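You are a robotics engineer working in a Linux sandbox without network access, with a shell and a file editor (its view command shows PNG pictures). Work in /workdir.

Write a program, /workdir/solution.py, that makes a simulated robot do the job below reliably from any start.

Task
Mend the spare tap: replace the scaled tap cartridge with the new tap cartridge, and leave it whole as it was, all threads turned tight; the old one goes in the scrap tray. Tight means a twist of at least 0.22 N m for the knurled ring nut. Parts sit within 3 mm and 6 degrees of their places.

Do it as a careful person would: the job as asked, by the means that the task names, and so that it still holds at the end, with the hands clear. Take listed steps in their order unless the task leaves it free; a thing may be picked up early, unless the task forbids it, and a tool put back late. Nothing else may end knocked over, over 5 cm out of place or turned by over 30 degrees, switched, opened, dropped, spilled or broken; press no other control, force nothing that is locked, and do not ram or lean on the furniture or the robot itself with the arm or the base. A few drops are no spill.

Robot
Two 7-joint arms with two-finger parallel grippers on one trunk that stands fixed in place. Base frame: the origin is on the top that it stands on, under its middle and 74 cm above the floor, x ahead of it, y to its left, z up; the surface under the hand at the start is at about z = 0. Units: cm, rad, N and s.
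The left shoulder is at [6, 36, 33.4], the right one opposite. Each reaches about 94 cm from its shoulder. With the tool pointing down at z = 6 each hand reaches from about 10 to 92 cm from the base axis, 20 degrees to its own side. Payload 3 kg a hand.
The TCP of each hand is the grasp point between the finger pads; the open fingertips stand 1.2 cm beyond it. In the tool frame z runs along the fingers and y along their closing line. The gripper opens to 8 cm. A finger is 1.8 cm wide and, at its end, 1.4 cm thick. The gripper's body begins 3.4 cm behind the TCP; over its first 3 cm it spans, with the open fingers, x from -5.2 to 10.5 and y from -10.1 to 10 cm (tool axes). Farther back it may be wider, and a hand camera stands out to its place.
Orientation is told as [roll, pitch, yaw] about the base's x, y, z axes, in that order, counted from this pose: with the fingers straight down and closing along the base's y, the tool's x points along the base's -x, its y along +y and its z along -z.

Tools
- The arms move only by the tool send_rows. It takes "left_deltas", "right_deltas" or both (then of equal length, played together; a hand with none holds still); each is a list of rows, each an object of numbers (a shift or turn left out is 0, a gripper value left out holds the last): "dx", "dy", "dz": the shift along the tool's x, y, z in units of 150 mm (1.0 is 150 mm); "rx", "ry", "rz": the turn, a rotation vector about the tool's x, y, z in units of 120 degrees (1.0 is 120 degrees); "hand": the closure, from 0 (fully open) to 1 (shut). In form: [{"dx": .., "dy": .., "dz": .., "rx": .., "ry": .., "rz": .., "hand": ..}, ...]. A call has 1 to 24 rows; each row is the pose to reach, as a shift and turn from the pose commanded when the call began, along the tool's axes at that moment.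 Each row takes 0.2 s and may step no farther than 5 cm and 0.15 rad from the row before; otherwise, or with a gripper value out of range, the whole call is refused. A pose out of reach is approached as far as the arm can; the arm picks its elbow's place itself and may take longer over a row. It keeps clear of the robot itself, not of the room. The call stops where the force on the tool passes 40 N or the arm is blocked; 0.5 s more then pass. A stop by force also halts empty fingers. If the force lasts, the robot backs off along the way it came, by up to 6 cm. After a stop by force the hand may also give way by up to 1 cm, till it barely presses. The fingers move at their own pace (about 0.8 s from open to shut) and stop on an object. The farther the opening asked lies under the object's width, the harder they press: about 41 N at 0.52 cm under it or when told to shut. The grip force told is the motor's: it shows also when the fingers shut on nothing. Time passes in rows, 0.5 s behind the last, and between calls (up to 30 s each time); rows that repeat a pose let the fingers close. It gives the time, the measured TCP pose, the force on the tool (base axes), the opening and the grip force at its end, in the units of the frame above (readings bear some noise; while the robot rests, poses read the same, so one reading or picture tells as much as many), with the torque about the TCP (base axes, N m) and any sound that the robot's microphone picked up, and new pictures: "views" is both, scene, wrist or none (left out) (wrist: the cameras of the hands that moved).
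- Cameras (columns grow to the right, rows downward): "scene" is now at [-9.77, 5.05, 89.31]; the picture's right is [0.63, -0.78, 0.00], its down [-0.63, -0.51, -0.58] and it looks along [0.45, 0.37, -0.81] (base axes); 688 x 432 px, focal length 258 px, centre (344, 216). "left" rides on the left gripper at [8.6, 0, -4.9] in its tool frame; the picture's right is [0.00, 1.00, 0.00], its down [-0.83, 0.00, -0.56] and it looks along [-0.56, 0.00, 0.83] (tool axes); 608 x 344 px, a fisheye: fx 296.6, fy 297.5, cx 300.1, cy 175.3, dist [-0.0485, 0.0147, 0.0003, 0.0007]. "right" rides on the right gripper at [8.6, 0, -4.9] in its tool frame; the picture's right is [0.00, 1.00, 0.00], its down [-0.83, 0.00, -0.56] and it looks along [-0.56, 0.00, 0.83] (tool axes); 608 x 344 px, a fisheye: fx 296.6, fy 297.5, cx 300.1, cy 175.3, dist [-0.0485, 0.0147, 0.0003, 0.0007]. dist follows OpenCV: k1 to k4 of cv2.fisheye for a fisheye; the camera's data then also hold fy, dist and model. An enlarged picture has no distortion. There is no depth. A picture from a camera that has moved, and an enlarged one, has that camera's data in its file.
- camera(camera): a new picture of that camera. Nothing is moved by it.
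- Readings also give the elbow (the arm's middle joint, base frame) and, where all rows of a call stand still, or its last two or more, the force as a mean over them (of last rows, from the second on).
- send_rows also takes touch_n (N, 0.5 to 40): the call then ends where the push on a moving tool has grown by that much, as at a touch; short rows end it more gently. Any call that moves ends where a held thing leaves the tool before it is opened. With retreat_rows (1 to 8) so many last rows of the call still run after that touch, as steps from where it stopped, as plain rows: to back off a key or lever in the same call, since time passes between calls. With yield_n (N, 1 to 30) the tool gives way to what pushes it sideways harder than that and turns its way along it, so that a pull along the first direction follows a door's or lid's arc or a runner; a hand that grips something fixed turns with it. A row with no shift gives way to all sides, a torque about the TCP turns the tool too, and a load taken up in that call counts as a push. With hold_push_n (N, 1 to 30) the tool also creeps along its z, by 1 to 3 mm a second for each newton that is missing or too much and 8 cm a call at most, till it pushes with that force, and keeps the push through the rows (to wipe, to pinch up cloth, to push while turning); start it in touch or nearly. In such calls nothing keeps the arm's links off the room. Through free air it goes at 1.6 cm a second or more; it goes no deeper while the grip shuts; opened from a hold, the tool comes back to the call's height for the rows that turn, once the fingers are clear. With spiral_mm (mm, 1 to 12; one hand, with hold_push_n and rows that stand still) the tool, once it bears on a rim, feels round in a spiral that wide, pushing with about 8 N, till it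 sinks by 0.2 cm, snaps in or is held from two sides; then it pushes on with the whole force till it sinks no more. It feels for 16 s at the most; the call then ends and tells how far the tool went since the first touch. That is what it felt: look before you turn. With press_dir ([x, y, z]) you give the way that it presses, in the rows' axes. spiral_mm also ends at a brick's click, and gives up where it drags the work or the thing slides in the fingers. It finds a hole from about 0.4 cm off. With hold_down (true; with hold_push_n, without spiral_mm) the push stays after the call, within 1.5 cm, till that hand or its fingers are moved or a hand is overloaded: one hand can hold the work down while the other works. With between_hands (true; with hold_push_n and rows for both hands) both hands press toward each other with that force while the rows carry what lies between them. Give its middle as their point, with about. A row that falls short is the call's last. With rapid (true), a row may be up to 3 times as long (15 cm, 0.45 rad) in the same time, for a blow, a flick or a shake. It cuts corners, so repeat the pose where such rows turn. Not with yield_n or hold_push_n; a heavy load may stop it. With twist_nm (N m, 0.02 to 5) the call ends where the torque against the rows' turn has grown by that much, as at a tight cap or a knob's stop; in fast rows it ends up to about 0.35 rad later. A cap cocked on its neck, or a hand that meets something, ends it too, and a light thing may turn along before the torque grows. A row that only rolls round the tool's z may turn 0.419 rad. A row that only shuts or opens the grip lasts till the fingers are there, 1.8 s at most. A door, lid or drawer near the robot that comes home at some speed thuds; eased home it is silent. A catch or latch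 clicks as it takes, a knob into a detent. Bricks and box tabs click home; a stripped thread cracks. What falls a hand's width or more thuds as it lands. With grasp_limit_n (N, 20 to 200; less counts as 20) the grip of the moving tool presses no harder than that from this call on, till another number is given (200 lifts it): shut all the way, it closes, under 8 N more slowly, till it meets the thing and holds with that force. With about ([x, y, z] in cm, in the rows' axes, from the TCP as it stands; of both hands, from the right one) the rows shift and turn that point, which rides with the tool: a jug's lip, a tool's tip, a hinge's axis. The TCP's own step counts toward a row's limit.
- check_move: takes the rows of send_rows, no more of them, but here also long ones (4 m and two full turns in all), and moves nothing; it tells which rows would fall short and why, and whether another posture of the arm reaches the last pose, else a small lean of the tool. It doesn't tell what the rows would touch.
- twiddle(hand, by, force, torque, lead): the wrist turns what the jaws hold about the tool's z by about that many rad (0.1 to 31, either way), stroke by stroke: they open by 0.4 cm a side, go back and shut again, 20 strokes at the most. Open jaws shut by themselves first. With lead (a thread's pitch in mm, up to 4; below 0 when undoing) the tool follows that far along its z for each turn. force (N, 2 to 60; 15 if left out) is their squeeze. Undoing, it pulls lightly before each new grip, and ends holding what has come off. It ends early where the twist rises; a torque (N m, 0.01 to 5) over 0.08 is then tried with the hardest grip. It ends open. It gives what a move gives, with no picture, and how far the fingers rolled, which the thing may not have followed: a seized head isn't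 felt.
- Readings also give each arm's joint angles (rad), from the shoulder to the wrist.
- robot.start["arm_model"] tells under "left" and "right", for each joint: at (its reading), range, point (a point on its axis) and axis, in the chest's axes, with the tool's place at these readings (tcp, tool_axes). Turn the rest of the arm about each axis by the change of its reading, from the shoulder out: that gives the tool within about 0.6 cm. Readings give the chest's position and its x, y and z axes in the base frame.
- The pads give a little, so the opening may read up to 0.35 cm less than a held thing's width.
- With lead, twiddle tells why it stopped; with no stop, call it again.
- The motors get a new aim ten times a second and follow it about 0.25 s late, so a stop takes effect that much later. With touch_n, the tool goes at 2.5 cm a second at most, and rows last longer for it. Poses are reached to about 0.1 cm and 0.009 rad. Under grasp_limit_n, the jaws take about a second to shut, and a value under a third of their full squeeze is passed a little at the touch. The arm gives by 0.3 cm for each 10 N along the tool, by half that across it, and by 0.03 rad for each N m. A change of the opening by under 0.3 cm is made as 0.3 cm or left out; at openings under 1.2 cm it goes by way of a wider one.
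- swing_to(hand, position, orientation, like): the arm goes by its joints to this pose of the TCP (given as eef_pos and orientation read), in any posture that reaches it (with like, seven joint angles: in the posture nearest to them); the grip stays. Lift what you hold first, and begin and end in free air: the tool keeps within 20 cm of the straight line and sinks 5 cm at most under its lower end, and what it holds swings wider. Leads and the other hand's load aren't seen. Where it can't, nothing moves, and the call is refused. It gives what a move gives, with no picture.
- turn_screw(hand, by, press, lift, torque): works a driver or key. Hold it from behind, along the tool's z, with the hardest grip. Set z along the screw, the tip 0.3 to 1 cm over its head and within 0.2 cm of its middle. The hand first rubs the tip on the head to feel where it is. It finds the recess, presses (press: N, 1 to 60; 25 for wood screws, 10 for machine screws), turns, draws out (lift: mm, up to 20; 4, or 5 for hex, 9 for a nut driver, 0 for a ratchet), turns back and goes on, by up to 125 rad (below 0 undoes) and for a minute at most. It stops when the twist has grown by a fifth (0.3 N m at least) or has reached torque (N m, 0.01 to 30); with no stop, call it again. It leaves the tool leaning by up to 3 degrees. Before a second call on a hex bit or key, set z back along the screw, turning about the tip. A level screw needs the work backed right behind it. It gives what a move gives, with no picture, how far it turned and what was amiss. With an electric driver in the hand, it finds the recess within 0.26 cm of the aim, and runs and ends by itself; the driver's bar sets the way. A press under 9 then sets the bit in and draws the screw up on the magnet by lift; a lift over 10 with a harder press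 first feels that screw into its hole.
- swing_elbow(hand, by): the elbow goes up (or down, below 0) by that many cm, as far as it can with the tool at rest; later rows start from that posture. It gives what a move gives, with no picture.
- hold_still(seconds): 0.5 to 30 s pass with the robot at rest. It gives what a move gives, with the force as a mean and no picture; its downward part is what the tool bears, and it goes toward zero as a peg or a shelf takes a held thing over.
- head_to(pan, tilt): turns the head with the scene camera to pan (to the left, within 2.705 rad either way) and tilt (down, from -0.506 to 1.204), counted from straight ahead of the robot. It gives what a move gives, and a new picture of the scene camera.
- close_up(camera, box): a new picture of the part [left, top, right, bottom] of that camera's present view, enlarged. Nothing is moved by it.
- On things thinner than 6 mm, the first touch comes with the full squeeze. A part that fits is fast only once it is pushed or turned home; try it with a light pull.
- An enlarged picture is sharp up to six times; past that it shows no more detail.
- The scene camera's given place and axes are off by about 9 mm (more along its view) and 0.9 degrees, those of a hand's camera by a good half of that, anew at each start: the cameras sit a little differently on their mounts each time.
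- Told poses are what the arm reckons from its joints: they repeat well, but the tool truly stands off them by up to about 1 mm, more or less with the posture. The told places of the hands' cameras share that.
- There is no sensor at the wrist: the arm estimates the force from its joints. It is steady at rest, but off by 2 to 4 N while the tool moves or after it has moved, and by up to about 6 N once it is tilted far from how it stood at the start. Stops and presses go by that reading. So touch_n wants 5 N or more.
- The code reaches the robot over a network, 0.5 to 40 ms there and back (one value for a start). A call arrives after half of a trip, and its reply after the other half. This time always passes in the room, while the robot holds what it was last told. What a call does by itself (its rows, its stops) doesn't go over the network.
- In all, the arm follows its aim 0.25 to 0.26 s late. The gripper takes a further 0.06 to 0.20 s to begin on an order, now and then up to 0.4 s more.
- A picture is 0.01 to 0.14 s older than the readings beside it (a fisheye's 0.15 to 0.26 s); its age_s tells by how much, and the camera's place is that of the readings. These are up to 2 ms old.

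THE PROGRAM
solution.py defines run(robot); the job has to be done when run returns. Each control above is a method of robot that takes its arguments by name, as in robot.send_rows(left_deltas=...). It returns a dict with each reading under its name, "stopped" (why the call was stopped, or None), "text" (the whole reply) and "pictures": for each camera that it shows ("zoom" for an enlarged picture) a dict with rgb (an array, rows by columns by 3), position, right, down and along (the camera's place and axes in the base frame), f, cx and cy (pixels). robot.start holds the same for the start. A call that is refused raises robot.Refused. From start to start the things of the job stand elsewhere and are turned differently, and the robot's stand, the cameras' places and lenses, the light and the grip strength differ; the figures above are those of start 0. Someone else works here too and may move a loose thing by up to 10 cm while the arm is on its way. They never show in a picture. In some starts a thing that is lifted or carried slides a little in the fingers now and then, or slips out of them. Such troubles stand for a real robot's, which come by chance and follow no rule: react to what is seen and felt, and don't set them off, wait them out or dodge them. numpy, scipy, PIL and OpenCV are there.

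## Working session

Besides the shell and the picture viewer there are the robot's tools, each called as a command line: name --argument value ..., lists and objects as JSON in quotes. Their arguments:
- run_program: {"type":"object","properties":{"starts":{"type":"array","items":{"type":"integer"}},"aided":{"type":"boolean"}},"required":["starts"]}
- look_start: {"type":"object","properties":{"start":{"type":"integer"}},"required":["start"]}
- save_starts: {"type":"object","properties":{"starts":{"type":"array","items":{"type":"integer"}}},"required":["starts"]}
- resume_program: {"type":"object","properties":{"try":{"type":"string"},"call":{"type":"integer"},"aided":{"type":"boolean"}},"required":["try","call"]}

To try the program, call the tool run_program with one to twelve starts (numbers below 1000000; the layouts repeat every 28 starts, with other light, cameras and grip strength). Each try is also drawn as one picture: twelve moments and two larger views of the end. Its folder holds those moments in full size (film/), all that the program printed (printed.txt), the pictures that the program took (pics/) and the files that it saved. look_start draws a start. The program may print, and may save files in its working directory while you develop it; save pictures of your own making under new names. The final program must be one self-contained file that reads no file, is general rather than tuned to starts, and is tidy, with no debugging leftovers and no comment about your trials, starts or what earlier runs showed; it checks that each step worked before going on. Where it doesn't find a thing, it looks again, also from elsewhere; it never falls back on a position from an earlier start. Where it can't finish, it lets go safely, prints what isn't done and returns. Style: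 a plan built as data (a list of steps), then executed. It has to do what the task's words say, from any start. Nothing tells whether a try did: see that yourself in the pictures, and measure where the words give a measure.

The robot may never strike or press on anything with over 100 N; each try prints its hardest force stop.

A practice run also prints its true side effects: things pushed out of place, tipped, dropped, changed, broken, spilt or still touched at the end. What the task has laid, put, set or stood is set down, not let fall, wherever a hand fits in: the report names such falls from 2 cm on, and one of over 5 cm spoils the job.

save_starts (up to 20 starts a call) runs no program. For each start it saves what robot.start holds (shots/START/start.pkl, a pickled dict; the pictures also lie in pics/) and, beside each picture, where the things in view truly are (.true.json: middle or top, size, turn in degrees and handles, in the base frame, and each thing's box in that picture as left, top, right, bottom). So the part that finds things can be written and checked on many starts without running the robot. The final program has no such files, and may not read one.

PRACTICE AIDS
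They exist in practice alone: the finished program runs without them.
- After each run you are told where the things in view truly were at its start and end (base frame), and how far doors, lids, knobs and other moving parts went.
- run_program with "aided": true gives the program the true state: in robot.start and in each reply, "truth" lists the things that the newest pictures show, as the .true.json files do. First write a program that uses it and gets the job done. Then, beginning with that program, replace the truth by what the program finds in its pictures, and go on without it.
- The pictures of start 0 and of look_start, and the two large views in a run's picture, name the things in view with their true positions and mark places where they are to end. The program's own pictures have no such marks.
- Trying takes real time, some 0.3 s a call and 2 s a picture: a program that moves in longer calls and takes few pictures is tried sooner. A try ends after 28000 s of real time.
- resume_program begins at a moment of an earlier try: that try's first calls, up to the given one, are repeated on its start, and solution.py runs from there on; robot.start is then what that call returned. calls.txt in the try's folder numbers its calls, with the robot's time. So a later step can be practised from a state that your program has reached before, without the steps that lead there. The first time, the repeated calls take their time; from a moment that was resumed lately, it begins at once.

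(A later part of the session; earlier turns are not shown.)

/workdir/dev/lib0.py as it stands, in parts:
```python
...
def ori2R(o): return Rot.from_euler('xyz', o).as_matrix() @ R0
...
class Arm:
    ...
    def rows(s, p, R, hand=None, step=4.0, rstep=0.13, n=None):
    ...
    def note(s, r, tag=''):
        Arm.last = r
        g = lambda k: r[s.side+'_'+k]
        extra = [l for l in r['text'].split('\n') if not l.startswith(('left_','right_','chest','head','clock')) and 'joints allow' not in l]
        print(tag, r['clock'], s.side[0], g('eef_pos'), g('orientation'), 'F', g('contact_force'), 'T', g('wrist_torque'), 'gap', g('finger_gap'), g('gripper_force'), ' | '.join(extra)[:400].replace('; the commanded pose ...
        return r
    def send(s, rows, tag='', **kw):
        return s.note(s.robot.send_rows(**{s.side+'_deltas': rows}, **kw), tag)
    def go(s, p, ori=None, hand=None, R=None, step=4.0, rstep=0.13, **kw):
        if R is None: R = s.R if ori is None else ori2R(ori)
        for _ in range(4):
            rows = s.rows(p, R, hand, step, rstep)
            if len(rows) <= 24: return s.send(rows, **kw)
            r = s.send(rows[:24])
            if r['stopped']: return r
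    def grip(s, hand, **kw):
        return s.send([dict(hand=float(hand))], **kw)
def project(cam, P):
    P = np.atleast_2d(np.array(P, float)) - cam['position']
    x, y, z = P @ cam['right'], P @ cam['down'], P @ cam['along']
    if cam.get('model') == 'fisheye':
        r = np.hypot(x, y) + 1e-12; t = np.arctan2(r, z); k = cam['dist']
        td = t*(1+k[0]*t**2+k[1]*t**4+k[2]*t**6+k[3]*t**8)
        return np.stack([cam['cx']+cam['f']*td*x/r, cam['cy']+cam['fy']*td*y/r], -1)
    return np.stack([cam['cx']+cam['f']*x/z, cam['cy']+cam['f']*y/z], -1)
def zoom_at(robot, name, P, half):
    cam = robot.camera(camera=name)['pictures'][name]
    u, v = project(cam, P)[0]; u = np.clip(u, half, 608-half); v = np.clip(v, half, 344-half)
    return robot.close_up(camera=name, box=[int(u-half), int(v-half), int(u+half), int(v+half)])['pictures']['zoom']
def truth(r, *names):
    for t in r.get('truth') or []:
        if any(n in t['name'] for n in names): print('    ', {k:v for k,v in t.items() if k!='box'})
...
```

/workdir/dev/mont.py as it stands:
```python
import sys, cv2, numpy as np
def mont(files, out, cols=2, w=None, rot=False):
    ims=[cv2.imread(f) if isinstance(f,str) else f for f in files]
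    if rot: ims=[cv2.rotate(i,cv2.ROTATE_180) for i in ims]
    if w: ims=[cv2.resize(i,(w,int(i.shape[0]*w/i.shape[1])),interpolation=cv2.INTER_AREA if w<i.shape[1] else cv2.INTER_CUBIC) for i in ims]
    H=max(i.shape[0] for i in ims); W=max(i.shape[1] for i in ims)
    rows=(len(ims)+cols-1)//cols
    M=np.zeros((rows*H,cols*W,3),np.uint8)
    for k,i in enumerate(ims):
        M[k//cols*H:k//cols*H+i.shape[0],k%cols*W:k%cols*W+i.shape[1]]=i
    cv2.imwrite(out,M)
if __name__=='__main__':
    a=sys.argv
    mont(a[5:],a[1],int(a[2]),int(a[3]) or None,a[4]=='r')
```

View /tmp/m.png

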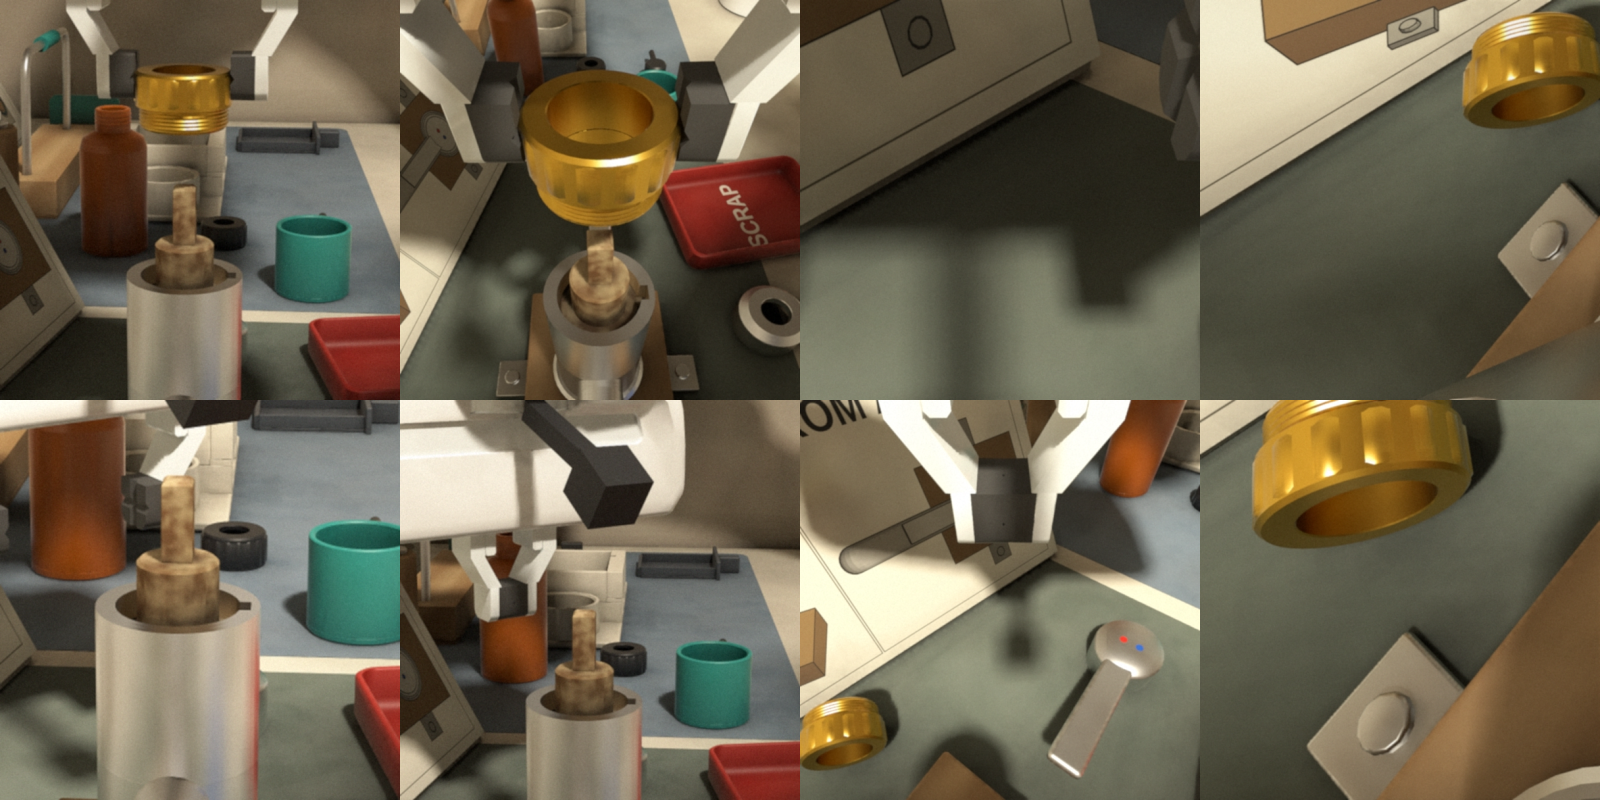

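```bash
cd /workdir; python3 -c "
import sys; sys.path.insert(0,'dev')
import pickle, cv2, numpy as np
from lib0 import project
from mont import mont
ims=[]
for i in range(28):
    s=pickle.load(open(f'shots/{i}/start.pkl','rb'))
    c=s['pictures']['scene']
    xs,ys=np.meshgrid(np.linspace(70,0,210),np.linspace(70,-10,240),indexing='ij')
    uv=project(c,np.stack([xs.ravel(),ys.ravel(),0*xs.ravel()],1)).reshape(210,240,2).astype(np.float32)
    im=cv2.remap(c['rgb'][...,::-1].copy(),uv[...,0],uv[...,1],cv2.INTER_CUBIC)
    cv2.putText(im,str(i),(3,18),0,0.6,(0,255,255),2)
    ims.append(im)
mont(ims,'/tmp/m.png',7)
"
```

```text
(no output)
```

View /tmp/m.png

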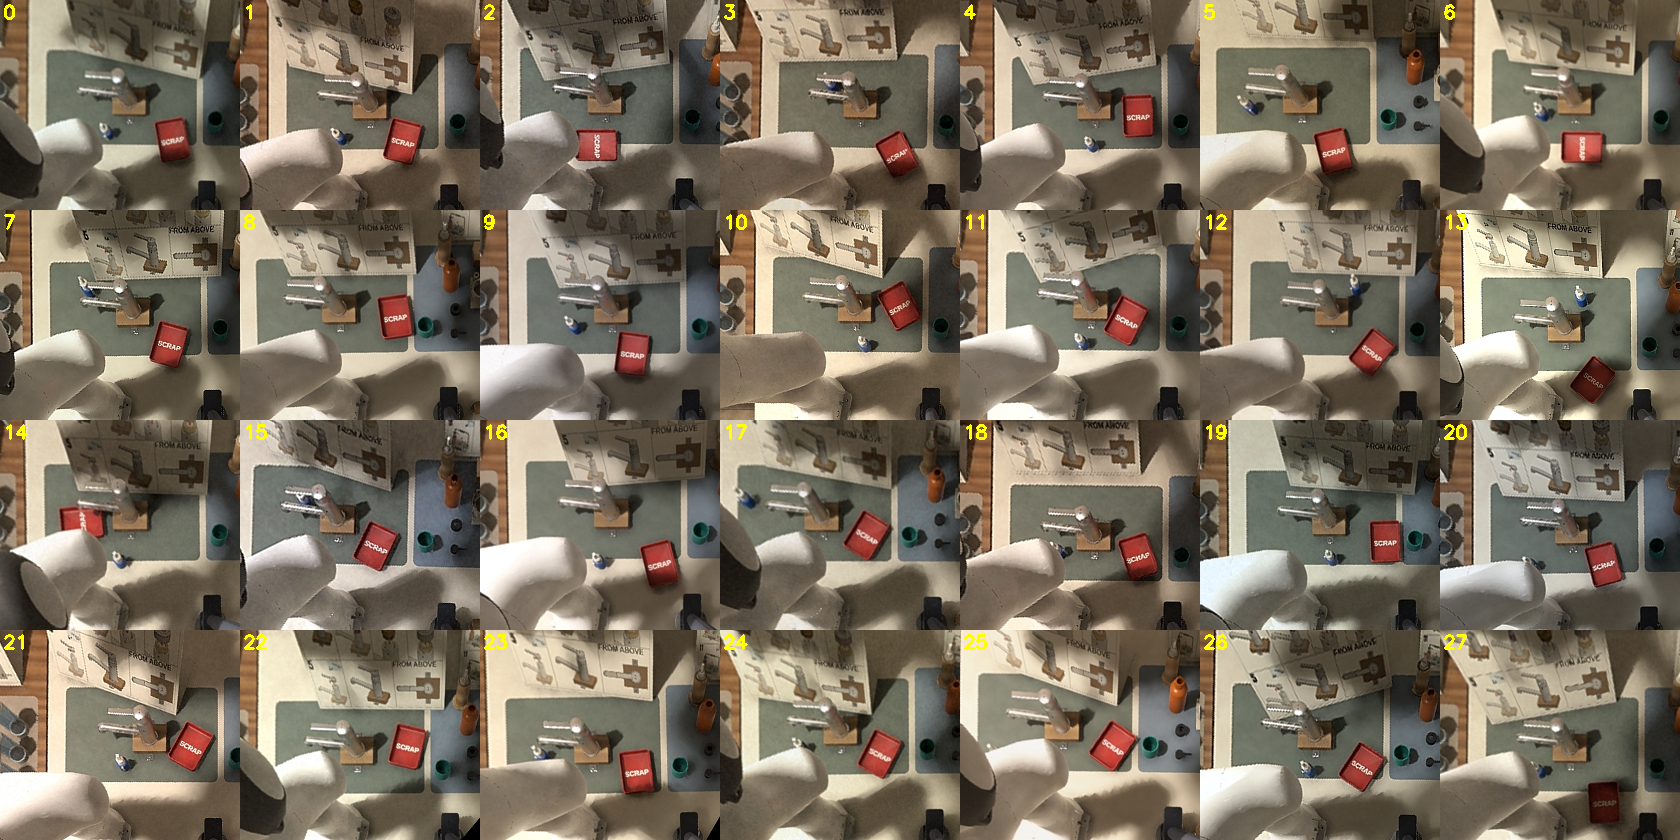

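```bash
cd /workdir; python3 - <<'EOF'
s=open('dev/lib0.py').read()
s=s.replace("    def grip(s, hand","""    def roll(s, ang, dz=0.0, step=0.4, **kw):
        n=int(np.ceil(abs(ang)/step))
        return s.send([dict(rz=float(ang*i/n/np.radians(120)), dz=float(dz*i/n/15)) for i in range(1,n+1)], **kw)
    @property
    def q(s): return np.array(Arm.last[s.side+'_joint angles'])
    def grip(s, hand""")
open('dev/lib0.py','w').write(s)
EOF
cat > dev/e1.py <<'EOF'
def run(robot):
    L = Arm(robot, 'left'); A = Arm(robot, 'right')
    T = np.array([35.5,25.5,0]); z=np.array([0,0,1.]); Y=[0,0,np.pi/2]
    print(A.q)
    r=A.go(A.p+6*z,step=2)
    A.roll(np.pi); print(A.q); A.go(T+20*z,Y)
    N=np.array([40.5,14,0.]); N=np.array([28,18.5,0.]); N=np.array([30,3,0.]); N=np.array([15,0,0.])
    N=np.array([20,-1,0.])
    A.go(N+20*z,[0,0,0.]); A.go(N+5*z,[0,0,0.]);A.go(N+1.0*z,step=0.3,touch_n=6); 
    r=A.grip(0.3,views='wrist'); truth(r,'ring')
    A.go(N+20*z); A.go(T+19*z,Y)
    zoom_at(robot,'right',T+12*z,60)
    A.go(T+14.0*z,Y,step=2); A.go(T+14.0*z,Y)
    r=A.grip(1)
    for k in range(3):
        r=A.go(A.p+0.4*z, step=0.2)
    r=A.go(T+22*z, Y, step=1,views='wrist'); truth(r,'scaled')
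    zoom_at(robot,'left',T+16*z,55)
    zoom_at(robot,'right',A.p-3*z,150)
    S=np.array([22,11.2,0])
    A.go(S+22*z,[0,0,0]); A.go(S+10*z); A.go(S+7*z,step=0.3,touch_n=6)
    r=A.grip(0.5); r=A.go(S+20*z,views='wrist'); truth(r,'scaled')
    A.go(T+19*z,Y)
    zoom_at(robot,'right',T+11*z,50)
EOF
cat dev/lib0.py dev/e1.py > solution.py
```

```text
(no output)
```

resume_program --try "009_start0" --call 75 --aided true

```text
start 0: the program ran to its end; ended at 263 s after 30 calls; force stops 0; side effects: none; picture: runs/011_start0/film.png
truly, at the start (base frame, cm): new tap cartridge middle [24.6, 32.5, 4.2], turned -102.0 degrees; tap handle middle [35.5, 28.9, 15.0], turned -90.0 degrees; dome cover middle [35.5, 25.5, 12.3], turned -90.0 degrees; scrap tray top [22.8, 11.2, 0.4], turned 11.0 degrees; filter housing middle [39.1, 69.0, 6.9], turned -90.0 degrees; filter housing middle [30.3, 69.0, 6.9], turned -90.0 degrees; pump unit middle [52.5, -9.5, 7.6], turned -90.0 degrees; filter housing middle [21.5, 69.0, 6.9], turned -90.0 degrees; leaflet middle [57.6, 20.7, 13.3], turned -103.0 degrees; turned pump stand middle [52.5, -9.5, 5.0], turned -90.0 degrees; soap flask middle [43.5, -11.5, 5.6], turned -90.0 degrees
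truly, at the end (base frame, cm): new tap cartridge middle [24.6, 32.5, 4.2], turned -102.0 degrees; tap handle middle [35.0, 12.3, 1.7], turned -89.0 degrees; knurled ring nut middle [20.0, -1.0, 1.2], turned -21.0 degrees; dome cover middle [22.9, 22.1, 1.1], turned -90.0 degrees; scaled tap cartridge middle [22.0, 11.4, 4.6], turned 180.0 degrees; scrap tray top [21.9, 11.3, 0.4], turned 10.0 degrees; filter housing middle [30.3, 69.0, 6.9], turned -90.0 degrees; filter housing middle [39.1, 69.0, 6.9], turned -90.0 degrees; leaflet middle [57.6, 20.7, 13.3], turned -103.0 degrees; filter housing middle [21.5, 69.0, 6.9], turned -90.0 degrees; scrap tray middle [21.9, 11.3, 1.1], turned 10.0 degrees; brush pot middle [28.5, -3.0, 2.4], turned -90.0 degrees; flush stopper middle [14.0, 73.9, 2.3], turned -90.0 degrees; housing seal middle [43.0, 80.7, 0.4], turned -90.0 degrees; pressure meter middle [14.0, 79.1, 2.7], turned -90.0 degrees; pump unit middle [52.5, -9.5, 7.6], turned -90.0 degrees
1.7, -0.2, -1.5] T [0.07, 0.26, 0.01] gap 3.78 40.8 
 236.1 r [20.02, -1.03, 2.42] [0.0, 0.0, 0.002] F [-0.7, -2.0, 1.4] T [0.06, 0.0, 0.03] gap 3.78 41.0 stopped in row 11 (right hand): the force on the tool changed by as much as was asked
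 237.2 r [20.02, -1.04, 2.41] [0.0, 0.0, 0.002] F [-0.3, -1.6, 1.1] T [0.06, -0.01, 0.03] gap 5.59 0.0 
     {'name': 'knurled ring nut', 'centre': [20.0, -1.0, 1.2], 'size': [3.7, 3.7, 2.3], 'yaw': -21.0, 'tilt': 0, 'foot_top_z': [0.0, 2.3]}
 238.8 r [19.98, -0.99, 20.0] [0.001, -0.002, 0.002] F [0.3, -0.1, -1.2] T [-0.08, -0.02, -0.24] gap 5.59 0.1 
 241.9 r [35.59, 25.46, 18.89] [0.0, 0.005, 1.572] F [1.0, -0.7, -0.7] T [0.0, 0.08, -0.18] gap 5.59 0.0 
 243.1 r [35.49, 25.55, 14.0] [-0.002, 0.003, 1.569] F [0.5, -0.7, -1.6] T [0.18, 0.03, -0.03] gap 5.59 0.0 
 243.8 r [35.51, 25.53, 14.01] [0.004, -0.004, 1.569] F [0.2, 0.2, -1.4] T [0.02, 0.15, -0.07] gap 5.59 0.1 
 245.1 r [35.51, 25.53, 14.01] [0.004, -0.004, 1.569] F [0.2, 0.3, -1.3] T [0.02, 0.16, -0.08] gap 0.84 41.1 
 246.2 r [35.51, 25.51, 14.43] [0.004, -0.004, 1.569] F [1.3, 0.8, -3.1] T [-0.18, 0.26, -0.15] gap 0.84 41.2 
 247.3 r [35.49, 25.48, 14.85] [0.004, -0.004, 1.569] F [1.3, -0.2, -1.7] T [0.0, 0.32, -0.17] gap 0.84 41.2 
 248.5 r [35.5, 25.51, 15.28] [0.004, -0.004, 1.569] F [0.4, 0.4, -2.6] T [-0.2, 0.25, -0.19] gap 0.84 41.4 
 250.4 r [35.49, 25.44, 21.95] [-0.002, 0.004, 1.569] F [1.0, -2.9, -3.2] T [0.24, 0.09, -0.28] gap 0.86 40.9 
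     {'name': 'scaled tap cartridge', 'centre': [35.3, 25.4, 18.7], 'size': [3.5, 3.8, 8.4], 'yaw': -90.0, 'tilt': 0, 'foot_top_z': [14.5, 23.0]}
 253.6 r [22.05, 11.2, 21.93] [0.005, -0.004, 0.005] F [2.3, -0.1, -2.6] T [-0.05, 0.31, -0.09] gap 0.84 41.2 
 254.7 r [21.92, 11.18, 9.96] [0.005, -0.002, 0.007] F [-0.3, -1.4, -0.7] T [0.13, -0.05, -0.07] gap 0.84 40.6 
 257.1 r [21.99, 11.27, 7.81] [0.005, -0.002, -0.002] F [-0.8, -2.5, 0.0] T [0.23, -0.02, -0.1] gap 0.86 40.8 stopped in row 9 (right hand): the force on the tool changed by as much as was asked
 258.2 r [21.99, 11.27, 7.8] [0.005, -0.002, -0.002] F [-0.7, -2.6, -0.7] T [0.24, -0.02, -0.1] gap 3.97 0.0 
 259.6 r [21.98, 11.11, 20.03] [0.005, -0.004, -0.002] F [0.4, -1.4, -2.1] T [0.13, 0.1, -0.15] gap 3.97 0.1 
     {'name': 'scaled tap cartridge', 'centre': [22.0, 11.4, 4.6], 'size': [3.5, 3.8, 8.4], 'yaw': 180.0, 'tilt': 0, 'foot_top_z': [0.4, 8.8]}
 262.7 r [35.46, 25.57, 18.92] [0.0, 0.0, 1.58] F [0.1, 0.9, 0.2] T [-0.21, 0.06, -0.07] gap 3.97 0.0
```

```bash
cd /workdir/runs/011_start0/pics; cat ../calls.txt | tail -4| tr '\n' ';'; python3 /workdir/dev/mont.py /tmp/m.png 4 400 r *zoom.png; grep -v "^left_\|^right_" ../printed.txt | cut -c1-250 | head -16
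```

```text
102 259.6 s send_rows;103 262.7 s send_rows;104 262.7 s camera;105 262.7 s close_up;[ 0.424  0.876  0.874  1.62  -0.759  1.026 -3.143]
 226.3 r [35.6, 25.42, 19.79] [-0.005, -0.007, -1.6] F [-0.2, -0.8, -1.4] T [-0.08, 0.19, -0.16] gap 3.78 41.3 
 228.4 r [35.56, 25.45, 19.78] [0.007, 0.009, 1.552] F [0.8, 0.4, -2.2] T [-0.07, 0.09, -0.13] gap 3.78 40.8 
[ 0.773  0.59   0.419  1.634 -0.271  0.988 -0.271]
 229.2 r [35.49, 25.51, 20.03] [-0.007, -0.003, 1.557] F [1.4, -1.5, -3.4] T [0.08, 0.18, -0.2] gap 3.78 41.1 
 232.1 r [20.05, -1.01, 20.1] [0.0, 0.007, 0.002] F [2.3, -0.2, -3.0] T [-0.01, 0.34, 0.01] gap 3.78 41.1 
 233.4 r [19.97, -1.02, 5.05] [0.0, 0.0, 0.002] F [1.7, -0.2, -1.5] T [0.07, 0.26, 0.01] gap 3.78 40.8 
 236.1 r [20.02, -1.03, 2.42] [0.0, 0.0, 0.002] F [-0.7, -2.0, 1.4] T [0.06, 0.0, 0.03] gap 3.78 41.0 stopped in row 11 (right hand): the force on the tool changed by as much as was asked
 237.2 r [20.02, -1.04, 2.41] [0.0, 0.0, 0.002] F [-0.3, -1.6, 1.1] T [0.06, -0.01, 0.03] gap 5.59 0.0 
     {'name': 'knurled ring nut', 'centre': [20.0, -1.0, 1.2], 'size': [3.7, 3.7, 2.3], 'yaw': -21.0, 'tilt': 0, 'foot_top_z': [0.0, 2.3]}
 238.8 r [19.98, -0.99, 20.0] [0.001, -0.002, 0.002] F [0.3, -0.1, -1.2] T [-0.08, -0.02, -0.24] gap 5.59 0.1 
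 241.9 r [35.59, 25.46, 18.89] [0.0, 0.005, 1.572] F [1.0, -0.7, -0.7] T [0.0, 0.08, -0.18] gap 5.59 0.0 
 243.1 r [35.49, 25.55, 14.0] [-0.002, 0.003, 1.569] F [0.5, -0.7, -1.6] T [0.18, 0.03, -0.03] gap 5.59 0.0 
 243.8 r [35.51, 25.53, 14.01] [0.004, -0.004, 1.569] F [0.2, 0.2, -1.4] T [0.02, 0.15, -0.07] gap 5.59 0.1 
 245.1 r [35.51, 25.53, 14.01] [0.004, -0.004, 1.569] F [0.2, 0.3, -1.3] T [0.02, 0.16, -0.08] gap 0.84 41.1 
 246.2 r [35.51, 25.51, 14.43] [0.004, -0.004, 1.569] F [1.3, 0.8, -3.1] T [-0.18, 0.26, -0.15] gap 0.84 41.2 
```

View /tmp/m.png

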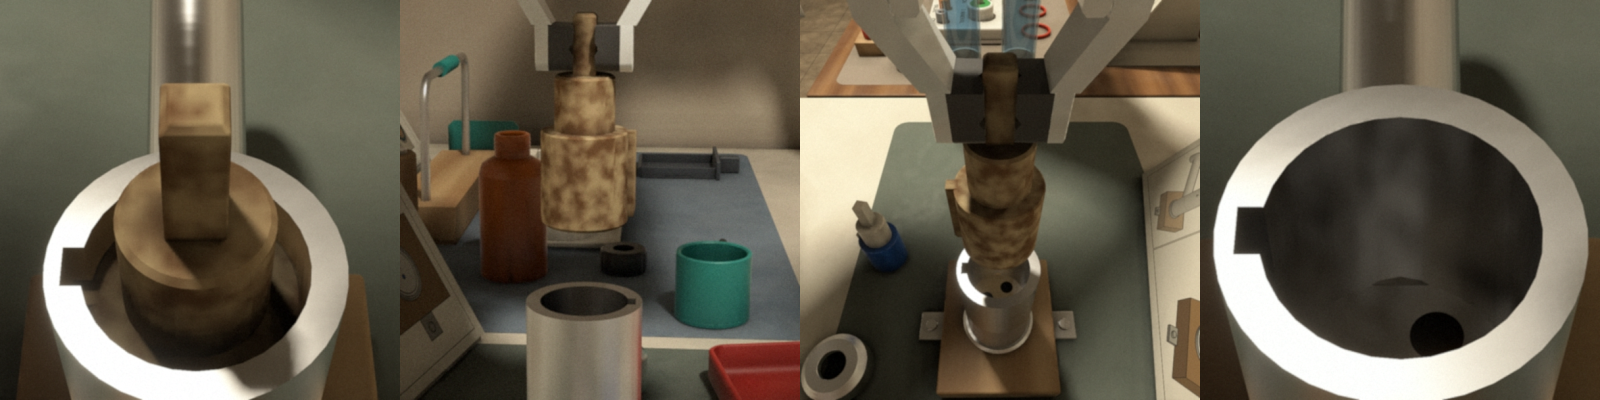

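```bash
cd /workdir; cat > dev/e1.py <<'EOF'
def run(robot):
    L = Arm(robot, 'left'); A = Arm(robot, 'right')
    T = np.array([35.5,25.5,0]); z=np.array([0,0,1.]); Y=[0,0,np.pi/2]
    zoom_at(robot,'left',T+[0,7,7],130)
    L.go([30,66,42],[0,0,-1.])
    C=np.array([24.77,32.46,0])
    for yaw in [-12,78,168]:
        R=ori2R([0,0,np.radians(yaw)])
        print(yaw, robot.check_move(right_deltas=A.rows(C+20*z,R,n=1)+A.rows(C+7.3*z,R,n=1))['text'])
    G=[0,0,np.radians(168)]
    A.go(C+20*z,G,hand=0.5); A.go(C+10*z,G);  A.go(C+7.3*z,G,touch_n=6); A.go(C+7.3*z,G)
    A.grip(1); r=A.go(C+21*z,G,views='wrist'); truth(r,'new')
    G=[0,0,np.pi]
    A.go(T+21*z,G); r=A.go(T+19*z,G,views='wrist'); truth(r,'new')
    zoom_at(robot,'right',A.p-4*z,130)
    r=A.go(T+13.0*z,G,step=0.4,touch_n=6,views='wrist'); truth(r,'new')
    r=A.send([{}]*5,hold_push_n=10,views='wrist'); truth(r,'new')
    r=A.grip(0.3); r=A.go(T+20*z,G,views='wrist'); truth(r,'new')
    N=np.array([20,-1,0.])
    A.go(T+20*z,Y); A.go(N+20*z,[0,0,0]); A.go(N+4*z); A.go(N+2.3*z,[0,0,0]); A.grip(1); A.go(N+20*z); A.go(T+20*z,[0,0,3.0]); A.go(T+20*z,[0,0,5.0])
    r=A.go(T+16*z,[0,0,5.0],views='wrist'); truth(r,'ring')
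    r=A.go(T+12*z,[0,0,5.0],step=0.4,touch_n=6,views='wrist'); truth(r,'ring')
    r=A.roll(5.0,step=0.3,hold_push_n=6,twist_nm=0.3,views='wrist'); truth(r,'ring')
EOF
cat dev/lib0.py dev/e1.py > solution.py
```

```text
(no output)
```

resume_program --try "011_start0" --call 103 --aided true

```text
start 0: the program ran to its end; ended at 312 s after 31 calls; force stops 0; side effects: tap nut is still touched; picture: runs/012_start0/film.png
truly, at the start (base frame, cm): new tap cartridge middle [24.6, 32.5, 4.2], turned -102.0 degrees; tap handle middle [35.5, 28.9, 15.0], turned -90.0 degrees; dome cover middle [35.5, 25.5, 12.3], turned -90.0 degrees; scrap tray top [22.8, 11.2, 0.4], turned 11.0 degrees; filter housing middle [39.1, 69.0, 6.9], turned -90.0 degrees; filter housing middle [30.3, 69.0, 6.9], turned -90.0 degrees; pump unit middle [52.5, -9.5, 7.6], turned -90.0 degrees; filter housing middle [21.5, 69.0, 6.9], turned -90.0 degrees; leaflet middle [57.6, 20.7, 13.3], turned -103.0 degrees; turned pump stand middle [52.5, -9.5, 5.0], turned -90.0 degrees; soap flask middle [43.5, -11.5, 5.6], turned -90.0 degrees
truly, at the end (base frame, cm): new tap cartridge middle [35.3, 25.6, 10.8], turned -90.0 degrees; tap handle middle [35.0, 12.3, 1.7], turned -89.0 degrees; knurled ring nut middle [35.5, 25.5, 11.9], turned -21.0 degrees; dome cover middle [22.9, 22.1, 1.1], turned -90.0 degrees; scaled tap cartridge middle [22.0, 11.4, 4.6], turned 180.0 degrees; scrap tray top [21.9, 11.3, 0.4], turned 10.0 degrees; leaflet middle [57.6, 20.7, 13.3], turned -103.0 degrees; scrap tray middle [21.9, 11.3, 1.1], turned 10.0 degrees; brush pot middle [28.5, -3.0, 2.4], turned -90.0 degrees; filter housing middle [30.3, 69.0, 6.9], turned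 -90.0 degrees; filter housing middle [21.5, 69.0, 6.9], turned -90.0 degrees; filter housing middle [39.1, 69.0, 6.9], turned -90.0 degrees; soap flask middle [43.5, -11.5, 5.6], turned -90.0 degrees; pump unit middle [52.5, -9.5, 7.6], turned -90.0 degrees; turned pump stand middle [52.5, -9.5, 5.0], turned -90.0 degrees; pump collar middle [35.0, -13.0, 1.0], turned -90.0 degrees
ed by as much as was asked
     {'name': 'new tap cartridge', 'centre': [35.3, 25.5, 10.8], 'size': [3.5, 3.8, 8.4], 'yaw': -90.0, 'tilt': 0, 'foot_top_z': [6.6, 15.0]}
 281.8 r [35.55, 25.56, 13.85] [-0.002, -0.002, -3.14] F [0.2, -3.0, 8.7] T [-0.08, 0.37, 0.04] gap 0.84 41.4 
     {'name': 'new tap cartridge', 'centre': [35.3, 25.6, 10.8], 'size': [3.5, 3.8, 8.4], 'yaw': -90.0, 'tilt': 0, 'foot_top_z': [6.6, 15.0]}
 283.3 r [35.55, 25.54, 13.84] [0.0, 0.0, -3.14] F [2.0, -1.9, -2.4] T [0.04, 0.31, -0.02] gap 5.62 0.2 
 284.2 r [35.5, 25.45, 19.49] [-0.002, 0.0, -3.141] F [-0.2, -1.9, -2.2] T [0.05, -0.04, -0.27] gap 5.62 0.0 
     {'name': 'new tap cartridge', 'centre': [35.3, 25.6, 10.8], 'size': [3.5, 3.8, 8.4], 'yaw': -90.0, 'tilt': 0, 'foot_top_z': [6.6, 15.0]}
 287.4 r [35.41, 25.54, 19.95] [0.002, 0.002, 1.565] F [0.5, -0.4, -1.4] T [0.11, 0.07, -0.24] gap 5.62 0.1 
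 290.5 r [20.17, -1.1, 20.07] [0.0, -0.004, 0.003] F [1.6, 0.7, -1.7] T [-0.22, 0.25, -0.15] gap 5.62 0.0 
 292.0 r [19.94, -1.02, 4.0] [-0.002, -0.002, 0.003] F [2.1, -0.7, 0.4] T [-0.08, 0.24, 0.03] gap 5.62 0.1 
 292.8 r [20.02, -1.05, 2.27] [0.0, -0.002, 0.003] F [1.4, -1.0, -1.0] T [-0.05, 0.18, -0.08] gap 5.62 0.0 
 293.7 r [20.0, -1.06, 2.28] [-0.002, -0.002, 0.003] F [2.5, -0.7, -1.5] T [-0.11, 0.26, -0.05] gap 3.78 41.4 
 295.4 r [20.02, -0.97, 19.98] [-0.002, -0.002, 0.003] F [0.2, 1.1, -2.2] T [-0.1, 0.12, -0.18] gap 3.78 41.0 
 300.7 r [35.62, 25.4, 20.01] [-0.002, -0.002, 2.997] F [0.5, -1.4, -1.1] T [-0.04, 0.07, -0.23] gap 3.78 40.3 
 304.5 r [35.44, 25.54, 20.01] [0.0, -0.002, -1.288] F [0.5, 0.5, -2.5] T [-0.13, 0.12, -0.12] gap 3.78 40.6 
 305.4 r [35.5, 25.51, 15.99] [-0.002, -0.002, -1.28] F [-1.6, -1.0, -3.2] T [0.06, -0.14, -0.09] gap 3.78 41.2 
     {'name': 'knurled ring nut', 'centre': [35.5, 25.5, 14.9], 'size': [3.7, 3.7, 2.3], 'yaw': -94.0, 'tilt': 0, 'foot_top_z': [13.7, 16.0]}
 307.8 r [35.48, 25.48, 13.11] [-0.002, -0.002, -1.28] F [-0.2, 0.9, -0.7] T [-0.02, 0.09, -0.03] gap 3.78 41.0 stopped in row 9 (right hand): the force on the tool changed by as much as was asked
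     {'name': 'knurled ring nut', 'centre': [35.5, 25.5, 12.0], 'size': [3.7, 3.7, 2.3], 'yaw': -94.0, 'tilt': 0, 'foot_top_z': [10.8, 13.1]}
 311.7 r [35.52, 25.53, 12.98] [0.0, -0.004, 0.004] F [0.4, -4.6, 7.5] T [-0.01, 0.28, -0.04] gap 3.78 40.8 
     {'name': 'knurled ring nut', 'centre': [35.5, 25.5, 11.9], 'size': [3.7, 3.7, 2.3], 'yaw': -21.0, 'tilt': 0, 'foot_top_z': [10.7, 13.0]}
```

```bash
cd /workdir/runs/012_start0/pics; cat ../calls.txt | tail -2| tr '\n' ';'; python3 /workdir/dev/mont.py /tmp/m.png 2 600 r *zoom.png; cat ../printed.txt | cut -c1-300 | head -20
```

```text
133 307.8 s send_rows;134 311.7 s send_rows; 264.7 l [29.93, 66.0, 42.03] [-0.002, -0.004, -0.997] F [-0.1, -1.0, -0.5] T [0.17, 0.14, 0.03] gap 7.99 0.1 
-12 right hand would fall short: row 2 (row 2: the arm would meet the robot's body; short by 3.0 cm and 0.0 rad; no clear posture reaches the last pose from here; it does with the tool turned by [0.052, 0.262, 0.0] rad about the base axes)
78 right hand would fall short: row 2 (row 2: the arm would meet the robot's body; short by 4.5 cm and 0.0 rad; no clear posture reaches the last pose from here; it does with the tool turned by [0.052, 0.262, 0.0] rad about the base axes)
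168 every row is in reach
 267.9 r [24.82, 32.48, 19.98] [0.005, -0.002, 2.93] F [0.9, -0.8, -1.5] T [0.11, 0.14, -0.04] gap 3.97 0.0 
 269.6 r [24.75, 32.58, 10.11] [0.002, -0.002, 2.93] F [-0.7, -2.1, -2.7] T [0.17, -0.09, -0.11] gap 3.97 0.1 
 271.2 r [24.77, 32.43, 7.25] [-0.004, 0.004, 2.937] F [-0.9, -1.5, -0.9] T [0.04, -0.04, -0.09] gap 3.97 0.1 
 271.9 r [24.79, 32.43, 7.26] [0.003, -0.002, 2.929] F [-0.5, -1.1, -2.2] T [-0.12, -0.03, -0.05] gap 3.97 0.0 
 273.1 r [24.79, 32.43, 7.24] [0.003, -0.002, 2.929] F [-0.5, -1.0, -2.2] T [-0.12, -0.02, -0.06] gap 0.84 40.7 
 274.5 r [24.74, 32.41, 21.13] [0.0, -0.002, 2.929] F [1.4, -1.3, -0.4] T [0.16, 0.36, -0.18] gap 0.84 41.1 
     {'name': 'new tap cartridge', 'centre': [24.5, 32.5, 18.1], 'size': [3.5, 3.8, 8.4], 'yaw': -102.0, 'tilt': 0, 'foot_top_z': [13.9, 22.3]}
 275.9 r [35.58, 25.54, 20.89] [0.002, 0.0, -3.138] F [1.0, -1.4, -2.3] T [0.17, 0.08, -0.15] gap 0.84 41.5 
 276.7 r [35.45, 25.53, 18.95] [-0.008, 0.002, -3.14] F [0.0, 0.1, 0.3] T [-0.07, 0.03, -0.08] gap 0.84 40.7 
     {'name': 'new tap cartridge', 'centre': [35.2, 25.6, 15.9], 'size': [3.5, 3.8, 8.4], 'yaw': -90.0, 'tilt': 1, 'foot_top_z': [11.7, 20.1]}
 280.2 r [35.52, 25.54, 13.86] [-0.002, 0.0, -3.14] F [1.8, -1.3, -1.4] T [0.05, 0.26, 0.02] gap 0.84 40.6 stopped in row 15 (right hand): the force on the tool changed by as much as was asked
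     {'name': 'new tap cartridge', 'centre': [35.3, 25.5, 10.8], 'size': [3.5, 3.8, 8.4], 'yaw': -90.0, 'tilt': 0, 'foot_top_z': [6.6, 15.0]}
 281.8 r [35.55, 25.56, 13.85] [-0.002, -0.002, -3.14] F [0.2, -3.0, 8.7] T [-0.08, 0.37, 0.04] gap 0.84 41.4 
     {'name': 'new tap cartridge', 'centre': [35.3, 25.6, 10.8], 'size': [3.5, 3.8, 8.4], 'yaw': -90.0, 'tilt': 0, 'foot_top_z': [6.6, 15.0]}
 283.3 r [35.55, 25.54, 13.84] [0.0, 0.0, -3.14] F [2.0, -1.9, -2.4] T [0.04, 0.31, -0.02] gap 5.62 0.2 
 284.2 r [35.5, 25.45, 19.49] [-0.002, 0.0, -3.141] F [-0.2, -1.9, -2.2] T [0.05, -0.04, -0.27] gap 5.62 0.0 
```

View /tmp/m.png

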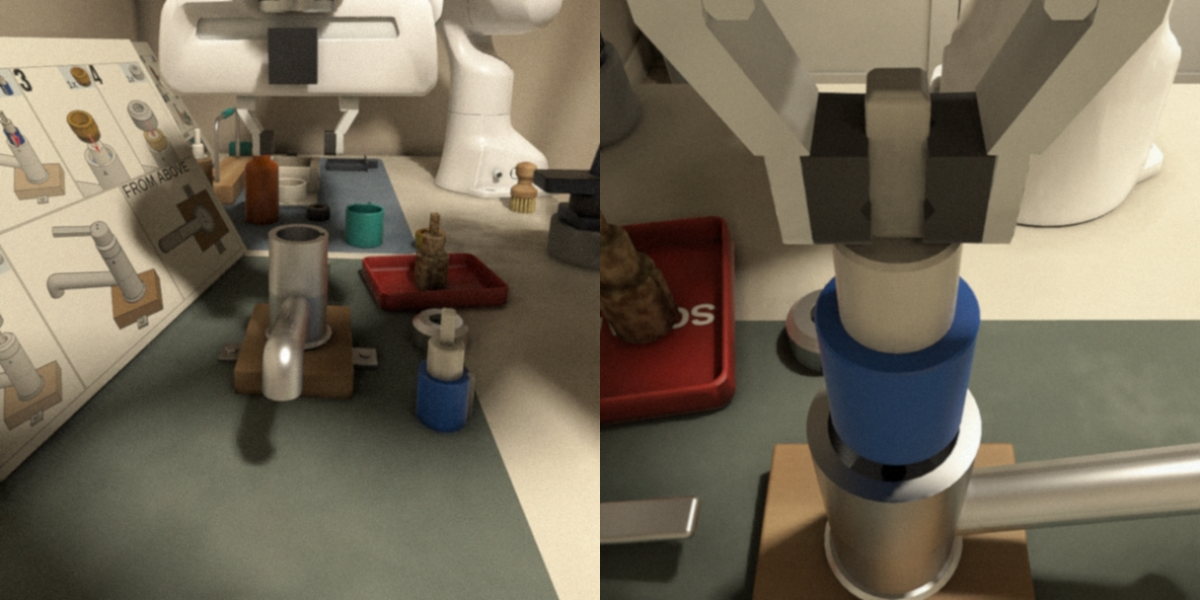

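```bash
cd /workdir; cat > dev/e1.py <<'EOF'
def run(robot):
    L = Arm(robot, 'left'); A = Arm(robot, 'right')
    T = np.array([35.5,25.5,0]); z=np.array([0,0,1.]); Y=[0,0,np.pi/2]
    for k in range(5):
        A.grip(0.35); A.roll(-5.0); A.go(T+12.75*z,[0,0,5.0]); A.grip(1)
        r=A.roll(5.0,dz=0.12,step=0.25,twist_nm=0.15)
        truth(robot.camera(camera='right'),'ring')
        if r['stopped']: break
    A.note(robot.hold_still(seconds=0.5))
    for k in range(8):
        r=A.roll(0.04); A.note(robot.hold_still(seconds=0.5))
        if abs(Arm.last['right_wrist_torque'][2])>0.6: break
    truth(robot.camera(camera='right'),'ring')
    A.grip(0.35); A.note(robot.hold_still(seconds=0.5))
EOF
cat dev/lib0.py dev/e1.py > solution.py
```

```text
(no output)
```

resume_program --try "012_start0" --call 134 --aided true

```text
start 0: the program ran to its end; ended at 337 s after 26 calls; force stops 0; side effects: none; picture: runs/013_start0/film.png
truly, at the start (base frame, cm): new tap cartridge middle [24.6, 32.5, 4.2], turned -102.0 degrees; tap handle middle [35.5, 28.9, 15.0], turned -90.0 degrees; dome cover middle [35.5, 25.5, 12.3], turned -90.0 degrees; scrap tray top [22.8, 11.2, 0.4], turned 11.0 degrees; filter housing middle [39.1, 69.0, 6.9], turned -90.0 degrees; filter housing middle [30.3, 69.0, 6.9], turned -90.0 degrees; pump unit middle [52.5, -9.5, 7.6], turned -90.0 degrees; filter housing middle [21.5, 69.0, 6.9], turned -90.0 degrees; leaflet middle [57.6, 20.7, 13.3], turned -103.0 degrees; turned pump stand middle [52.5, -9.5, 5.0], turned -90.0 degrees; soap flask middle [43.5, -11.5, 5.6], turned -90.0 degrees
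truly, at the end (base frame, cm): new tap cartridge middle [35.3, 25.6, 10.8], turned -90.0 degrees; tap handle middle [35.0, 12.3, 1.7], turned -89.0 degrees; knurled ring nut middle [35.5, 25.5, 11.9], turned -68.0 degrees; dome cover middle [22.9, 22.1, 1.1], turned -90.0 degrees; scaled tap cartridge middle [22.0, 11.4, 4.6], turned 180.0 degrees; scrap tray top [21.9, 11.3, 0.4], turned 10.0 degrees; leaflet middle [57.6, 20.7, 13.3], turned -103.0 degrees; scrap tray middle [21.9, 11.3, 1.1], turned 10.0 degrees; brush pot middle [28.5, -3.0, 2.4], turned -90.0 degrees; filter housing middle [30.3, 69.0, 6.9], turned -90.0 degrees; filter housing middle [21.5, 69.0, 6.9], turned -90.0 degrees; filter housing middle [39.1, 69.0, 6.9], turned -90.0 degrees; soap flask middle [43.5, -11.5, 5.6], turned -90.0 degrees; pump unit middle [52.5, -9.5, 7.6], turned -90.0 degrees; turned pump stand middle [52.5, -9.5, 5.0], turned -90.0 degrees; pump collar middle [35.0, -13.0, 1.0], turned -90.0 degrees
 -1.5, -1.2] T [0.03, 0.27, -0.15] gap 3.78 40.9 stopped in row 4 (right hand): the torque grew by the amount asked; the commanded pose is now the measured one
     {'name': 'knurled ring nut', 'centre': [35.5, 25.5, 11.9], 'size': [3.7, 3.7, 2.3], 'yaw': -50.0, 'tilt': 0, 'foot_top_z': [10.7, 13.0]}
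 321.2 r [35.49, 25.51, 12.74] [0.007, 0.0, -1.8] F [1.2, -1.1, -1.2] T [0.02, 0.24, -0.2] gap 3.78 40.8 
 321.9 r [35.49, 25.51, 12.74] [0.007, 0.0, -1.836] F [3.3, -0.5, -1.4] T [-0.08, 0.36, -0.2] gap 3.78 41.2 
 322.9 r [35.49, 25.51, 12.74] [0.007, 0.0, -1.836] F [3.3, -0.3, -1.4] T [-0.1, 0.36, -0.22] gap 3.78 40.6 
 323.6 r [35.49, 25.51, 12.74] [0.007, 0.0, -1.88] F [0.4, -1.2, -0.4] T [0.11, 0.01, -0.13] gap 3.78 41.0 
 324.7 r [35.49, 25.51, 12.74] [0.007, 0.0, -1.88] F [0.4, -1.0, -0.4] T [0.12, 0.02, -0.12] gap 3.78 40.8 
 325.4 r [35.49, 25.51, 12.74] [0.007, 0.0, -1.918] F [1.6, -0.4, 0.0] T [0.05, 0.24, -0.08] gap 3.78 41.0 
 326.4 r [35.49, 25.51, 12.74] [0.007, 0.0, -1.918] F [1.6, -0.5, 0.1] T [0.04, 0.25, -0.1] gap 3.78 40.8 
 327.1 r [35.49, 25.51, 12.74] [0.007, 0.0, -1.955] F [-0.4, -2.1, 0.6] T [0.19, 0.0, -0.09] gap 3.78 40.6 
 328.1 r [35.49, 25.51, 12.74] [0.007, 0.0, -1.955] F [-0.4, -2.2, 0.6] T [0.19, 0.0, -0.1] gap 3.78 40.9 
 328.9 r [35.49, 25.51, 12.74] [0.007, 0.0, -2.0] F [0.8, 0.8, 0.0] T [-0.06, 0.03, -0.17] gap 3.78 40.8 
 329.9 r [35.49, 25.51, 12.74] [0.007, 0.0, -2.0] F [0.7, 0.7, -0.2] T [-0.06, 0.05, -0.18] gap 3.78 41.1 
 330.6 r [35.49, 25.51, 12.74] [0.007, 0.0, -2.039] F [0.7, -1.1, -0.7] T [0.07, 0.05, -0.06] gap 3.78 40.7 
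 331.6 r [35.49, 25.51, 12.74] [0.007, 0.0, -2.039] F [0.6, -1.1, -0.9] T [0.07, 0.04, -0.06] gap 3.78 40.5 
 332.3 r [35.49, 25.51, 12.74] [0.007, 0.0, -2.077] F [1.4, -1.1, -0.4] T [0.14, 0.19, -0.06] gap 3.78 40.8 
 333.3 r [35.49, 25.51, 12.74] [0.007, 0.0, -2.077] F [1.4, -1.2, -0.2] T [0.13, 0.2, -0.07] gap 3.78 40.6 
 334.1 r [35.49, 25.51, 12.74] [0.007, 0.0, -2.119] F [0.1, -2.3, -1.2] T [0.16, -0.03, -0.15] gap 3.78 41.0 
 335.1 r [35.49, 25.51, 12.74] [0.007, 0.0, -2.119] F [0.2, -1.7, -1.1] T [0.17, -0.03, -0.17] gap 3.78 41.4 
     {'name': 'knurled ring nut', 'centre': [35.5, 25.5, 11.9], 'size': [3.7, 3.7, 2.3], 'yaw': -68.0, 'tilt': 0, 'foot_top_z': [10.7, 13.0]}
 336.2 r [35.49, 25.51, 12.73] [0.007, 0.0, -2.119] F [0.2, -1.7, -1.1] T [0.17, -0.04, -0.18] gap 5.18 0.2 
 337.2 r [35.49, 25.51, 12.73] [0.007, 0.0, -2.119] F [0.1, -1.7, -1.2] T [0.18, -0.03, -0.17] gap 5.18 0.0
```

```bash
cd /workdir/runs/013_start0/; tail -2 calls.txt; cat printed.txt | cut -c1-260
```

```text
159 336.2 s send_rows
160 337.2 s hold_still
 313.5 r [35.5, 25.52, 12.98] [0.002, -0.004, 0.003] F [1.4, -0.5, 0.4] T [-0.09, 0.2, -0.07] gap 5.18 0.0 
 316.6 r [35.57, 25.51, 12.71] [-0.004, 0.005, -1.274] F [0.8, -1.0, -1.4] T [-0.01, 0.05, -0.29] gap 5.18 0.1 
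 317.3 r [35.48, 25.5, 12.75] [0.007, 0.0, -1.29] F [0.0, -0.7, -0.8] T [0.04, 0.04, -0.15] gap 5.18 0.0 
 319.0 r [35.49, 25.51, 12.75] [0.007, 0.0, -1.29] F [0.7, -1.4, -0.5] T [0.13, 0.15, -0.14] gap 3.78 41.2 
 320.2 r [35.49, 25.51, 12.74] [0.007, 0.0, -1.8] F [1.8, -1.5, -1.2] T [0.03, 0.27, -0.15] gap 3.78 40.9 stopped in row 4 (right hand): the torque grew by the amount asked; the commanded pose is now the measured one
     {'name': 'knurled ring nut', 'centre': [35.5, 25.5, 11.9], 'size': [3.7, 3.7, 2.3], 'yaw': -50.0, 'tilt': 0, 'foot_top_z': [10.7, 13.0]}
 321.2 r [35.49, 25.51, 12.74] [0.007, 0.0, -1.8] F [1.2, -1.1, -1.2] T [0.02, 0.24, -0.2] gap 3.78 40.8 
 321.9 r [35.49, 25.51, 12.74] [0.007, 0.0, -1.836] F [3.3, -0.5, -1.4] T [-0.08, 0.36, -0.2] gap 3.78 41.2 
 322.9 r [35.49, 25.51, 12.74] [0.007, 0.0, -1.836] F [3.3, -0.3, -1.4] T [-0.1, 0.36, -0.22] gap 3.78 40.6 
 323.6 r [35.49, 25.51, 12.74] [0.007, 0.0, -1.88] F [0.4, -1.2, -0.4] T [0.11, 0.01, -0.13] gap 3.78 41.0 
 324.7 r [35.49, 25.51, 12.74] [0.007, 0.0, -1.88] F [0.4, -1.0, -0.4] T [0.12, 0.02, -0.12] gap 3.78 40.8 
 325.4 r [35.49, 25.51, 12.74] [0.007, 0.0, -1.918] F [1.6, -0.4, 0.0] T [0.05, 0.24, -0.08] gap 3.78 41.0 
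 326.4 r [35.49, 25.51, 12.74] [0.007, 0.0, -1.918] F [1.6, -0.5, 0.1] T [0.04, 0.25, -0.1] gap 3.78 40.8 
 327.1 r [35.49, 25.51, 12.74] [0.007, 0.0, -1.955] F [-0.4, -2.1, 0.6] T [0.19, 0.0, -0.09] gap 3.78 40.6 
 328.1 r [35.49, 25.51, 12.74] [0.007, 0.0, -1.955] F [-0.4, -2.2, 0.6] T [0.19, 0.0, -0.1] gap 3.78 40.9 
 328.9 r [35.49, 25.51, 12.74] [0.007, 0.0, -2.0] F [0.8, 0.8, 0.0] T [-0.06, 0.03, -0.17] gap 3.78 40.8 
 329.9 r [35.49, 25.51, 12.74] [0.007, 0.0, -2.0] F [0.7, 0.7, -0.2] T [-0.06, 0.05, -0.18] gap 3.78 41.1 
 330.6 r [35.49, 25.51, 12.74] [0.007, 0.0, -2.039] F [0.7, -1.1, -0.7] T [0.07, 0.05, -0.06] gap 3.78 40.7 
 331.6 r [35.49, 25.51, 12.74] [0.007, 0.0, -2.039] F [0.6, -1.1, -0.9] T [0.07, 0.04, -0.06] gap 3.78 40.5 
 332.3 r [35.49, 25.51, 12.74] [0.007, 0.0, -2.077] F [1.4, -1.1, -0.4] T [0.14, 0.19, -0.06] gap 3.78 40.8 
 333.3 r [35.49, 25.51, 12.74] [0.007, 0.0, -2.077] F [1.4, -1.2, -0.2] T [0.13, 0.2, -0.07] gap 3.78 40.6 
 334.1 r [35.49, 25.51, 12.74] [0.007, 0.0, -2.119] F [0.1, -2.3, -1.2] T [0.16, -0.03, -0.15] gap 3.78 41.0 
 335.1 r [35.49, 25.51, 12.74] [0.007, 0.0, -2.119] F [0.2, -1.7, -1.1] T [0.17, -0.03, -0.17] gap 3.78 41.4 
     {'name': 'knurled ring nut', 'centre': [35.5, 25.5, 11.9], 'size': [3.7, 3.7, 2.3], 'yaw': -68.0, 'tilt': 0, 'foot_top_z': [10.7, 13.0]}
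 336.2 r [35.49, 25.51, 12.73] [0.007, 0.0, -2.119] F [0.2, -1.7, -1.1] T [0.17, -0.04, -0.18] gap 5.18 0.2 
 337.2 r [35.49, 25.51, 12.73] [0.007, 0.0, -2.119] F [0.1, -1.7, -1.2] T [0.18, -0.03, -0.17] gap 5.18 0.0 
```

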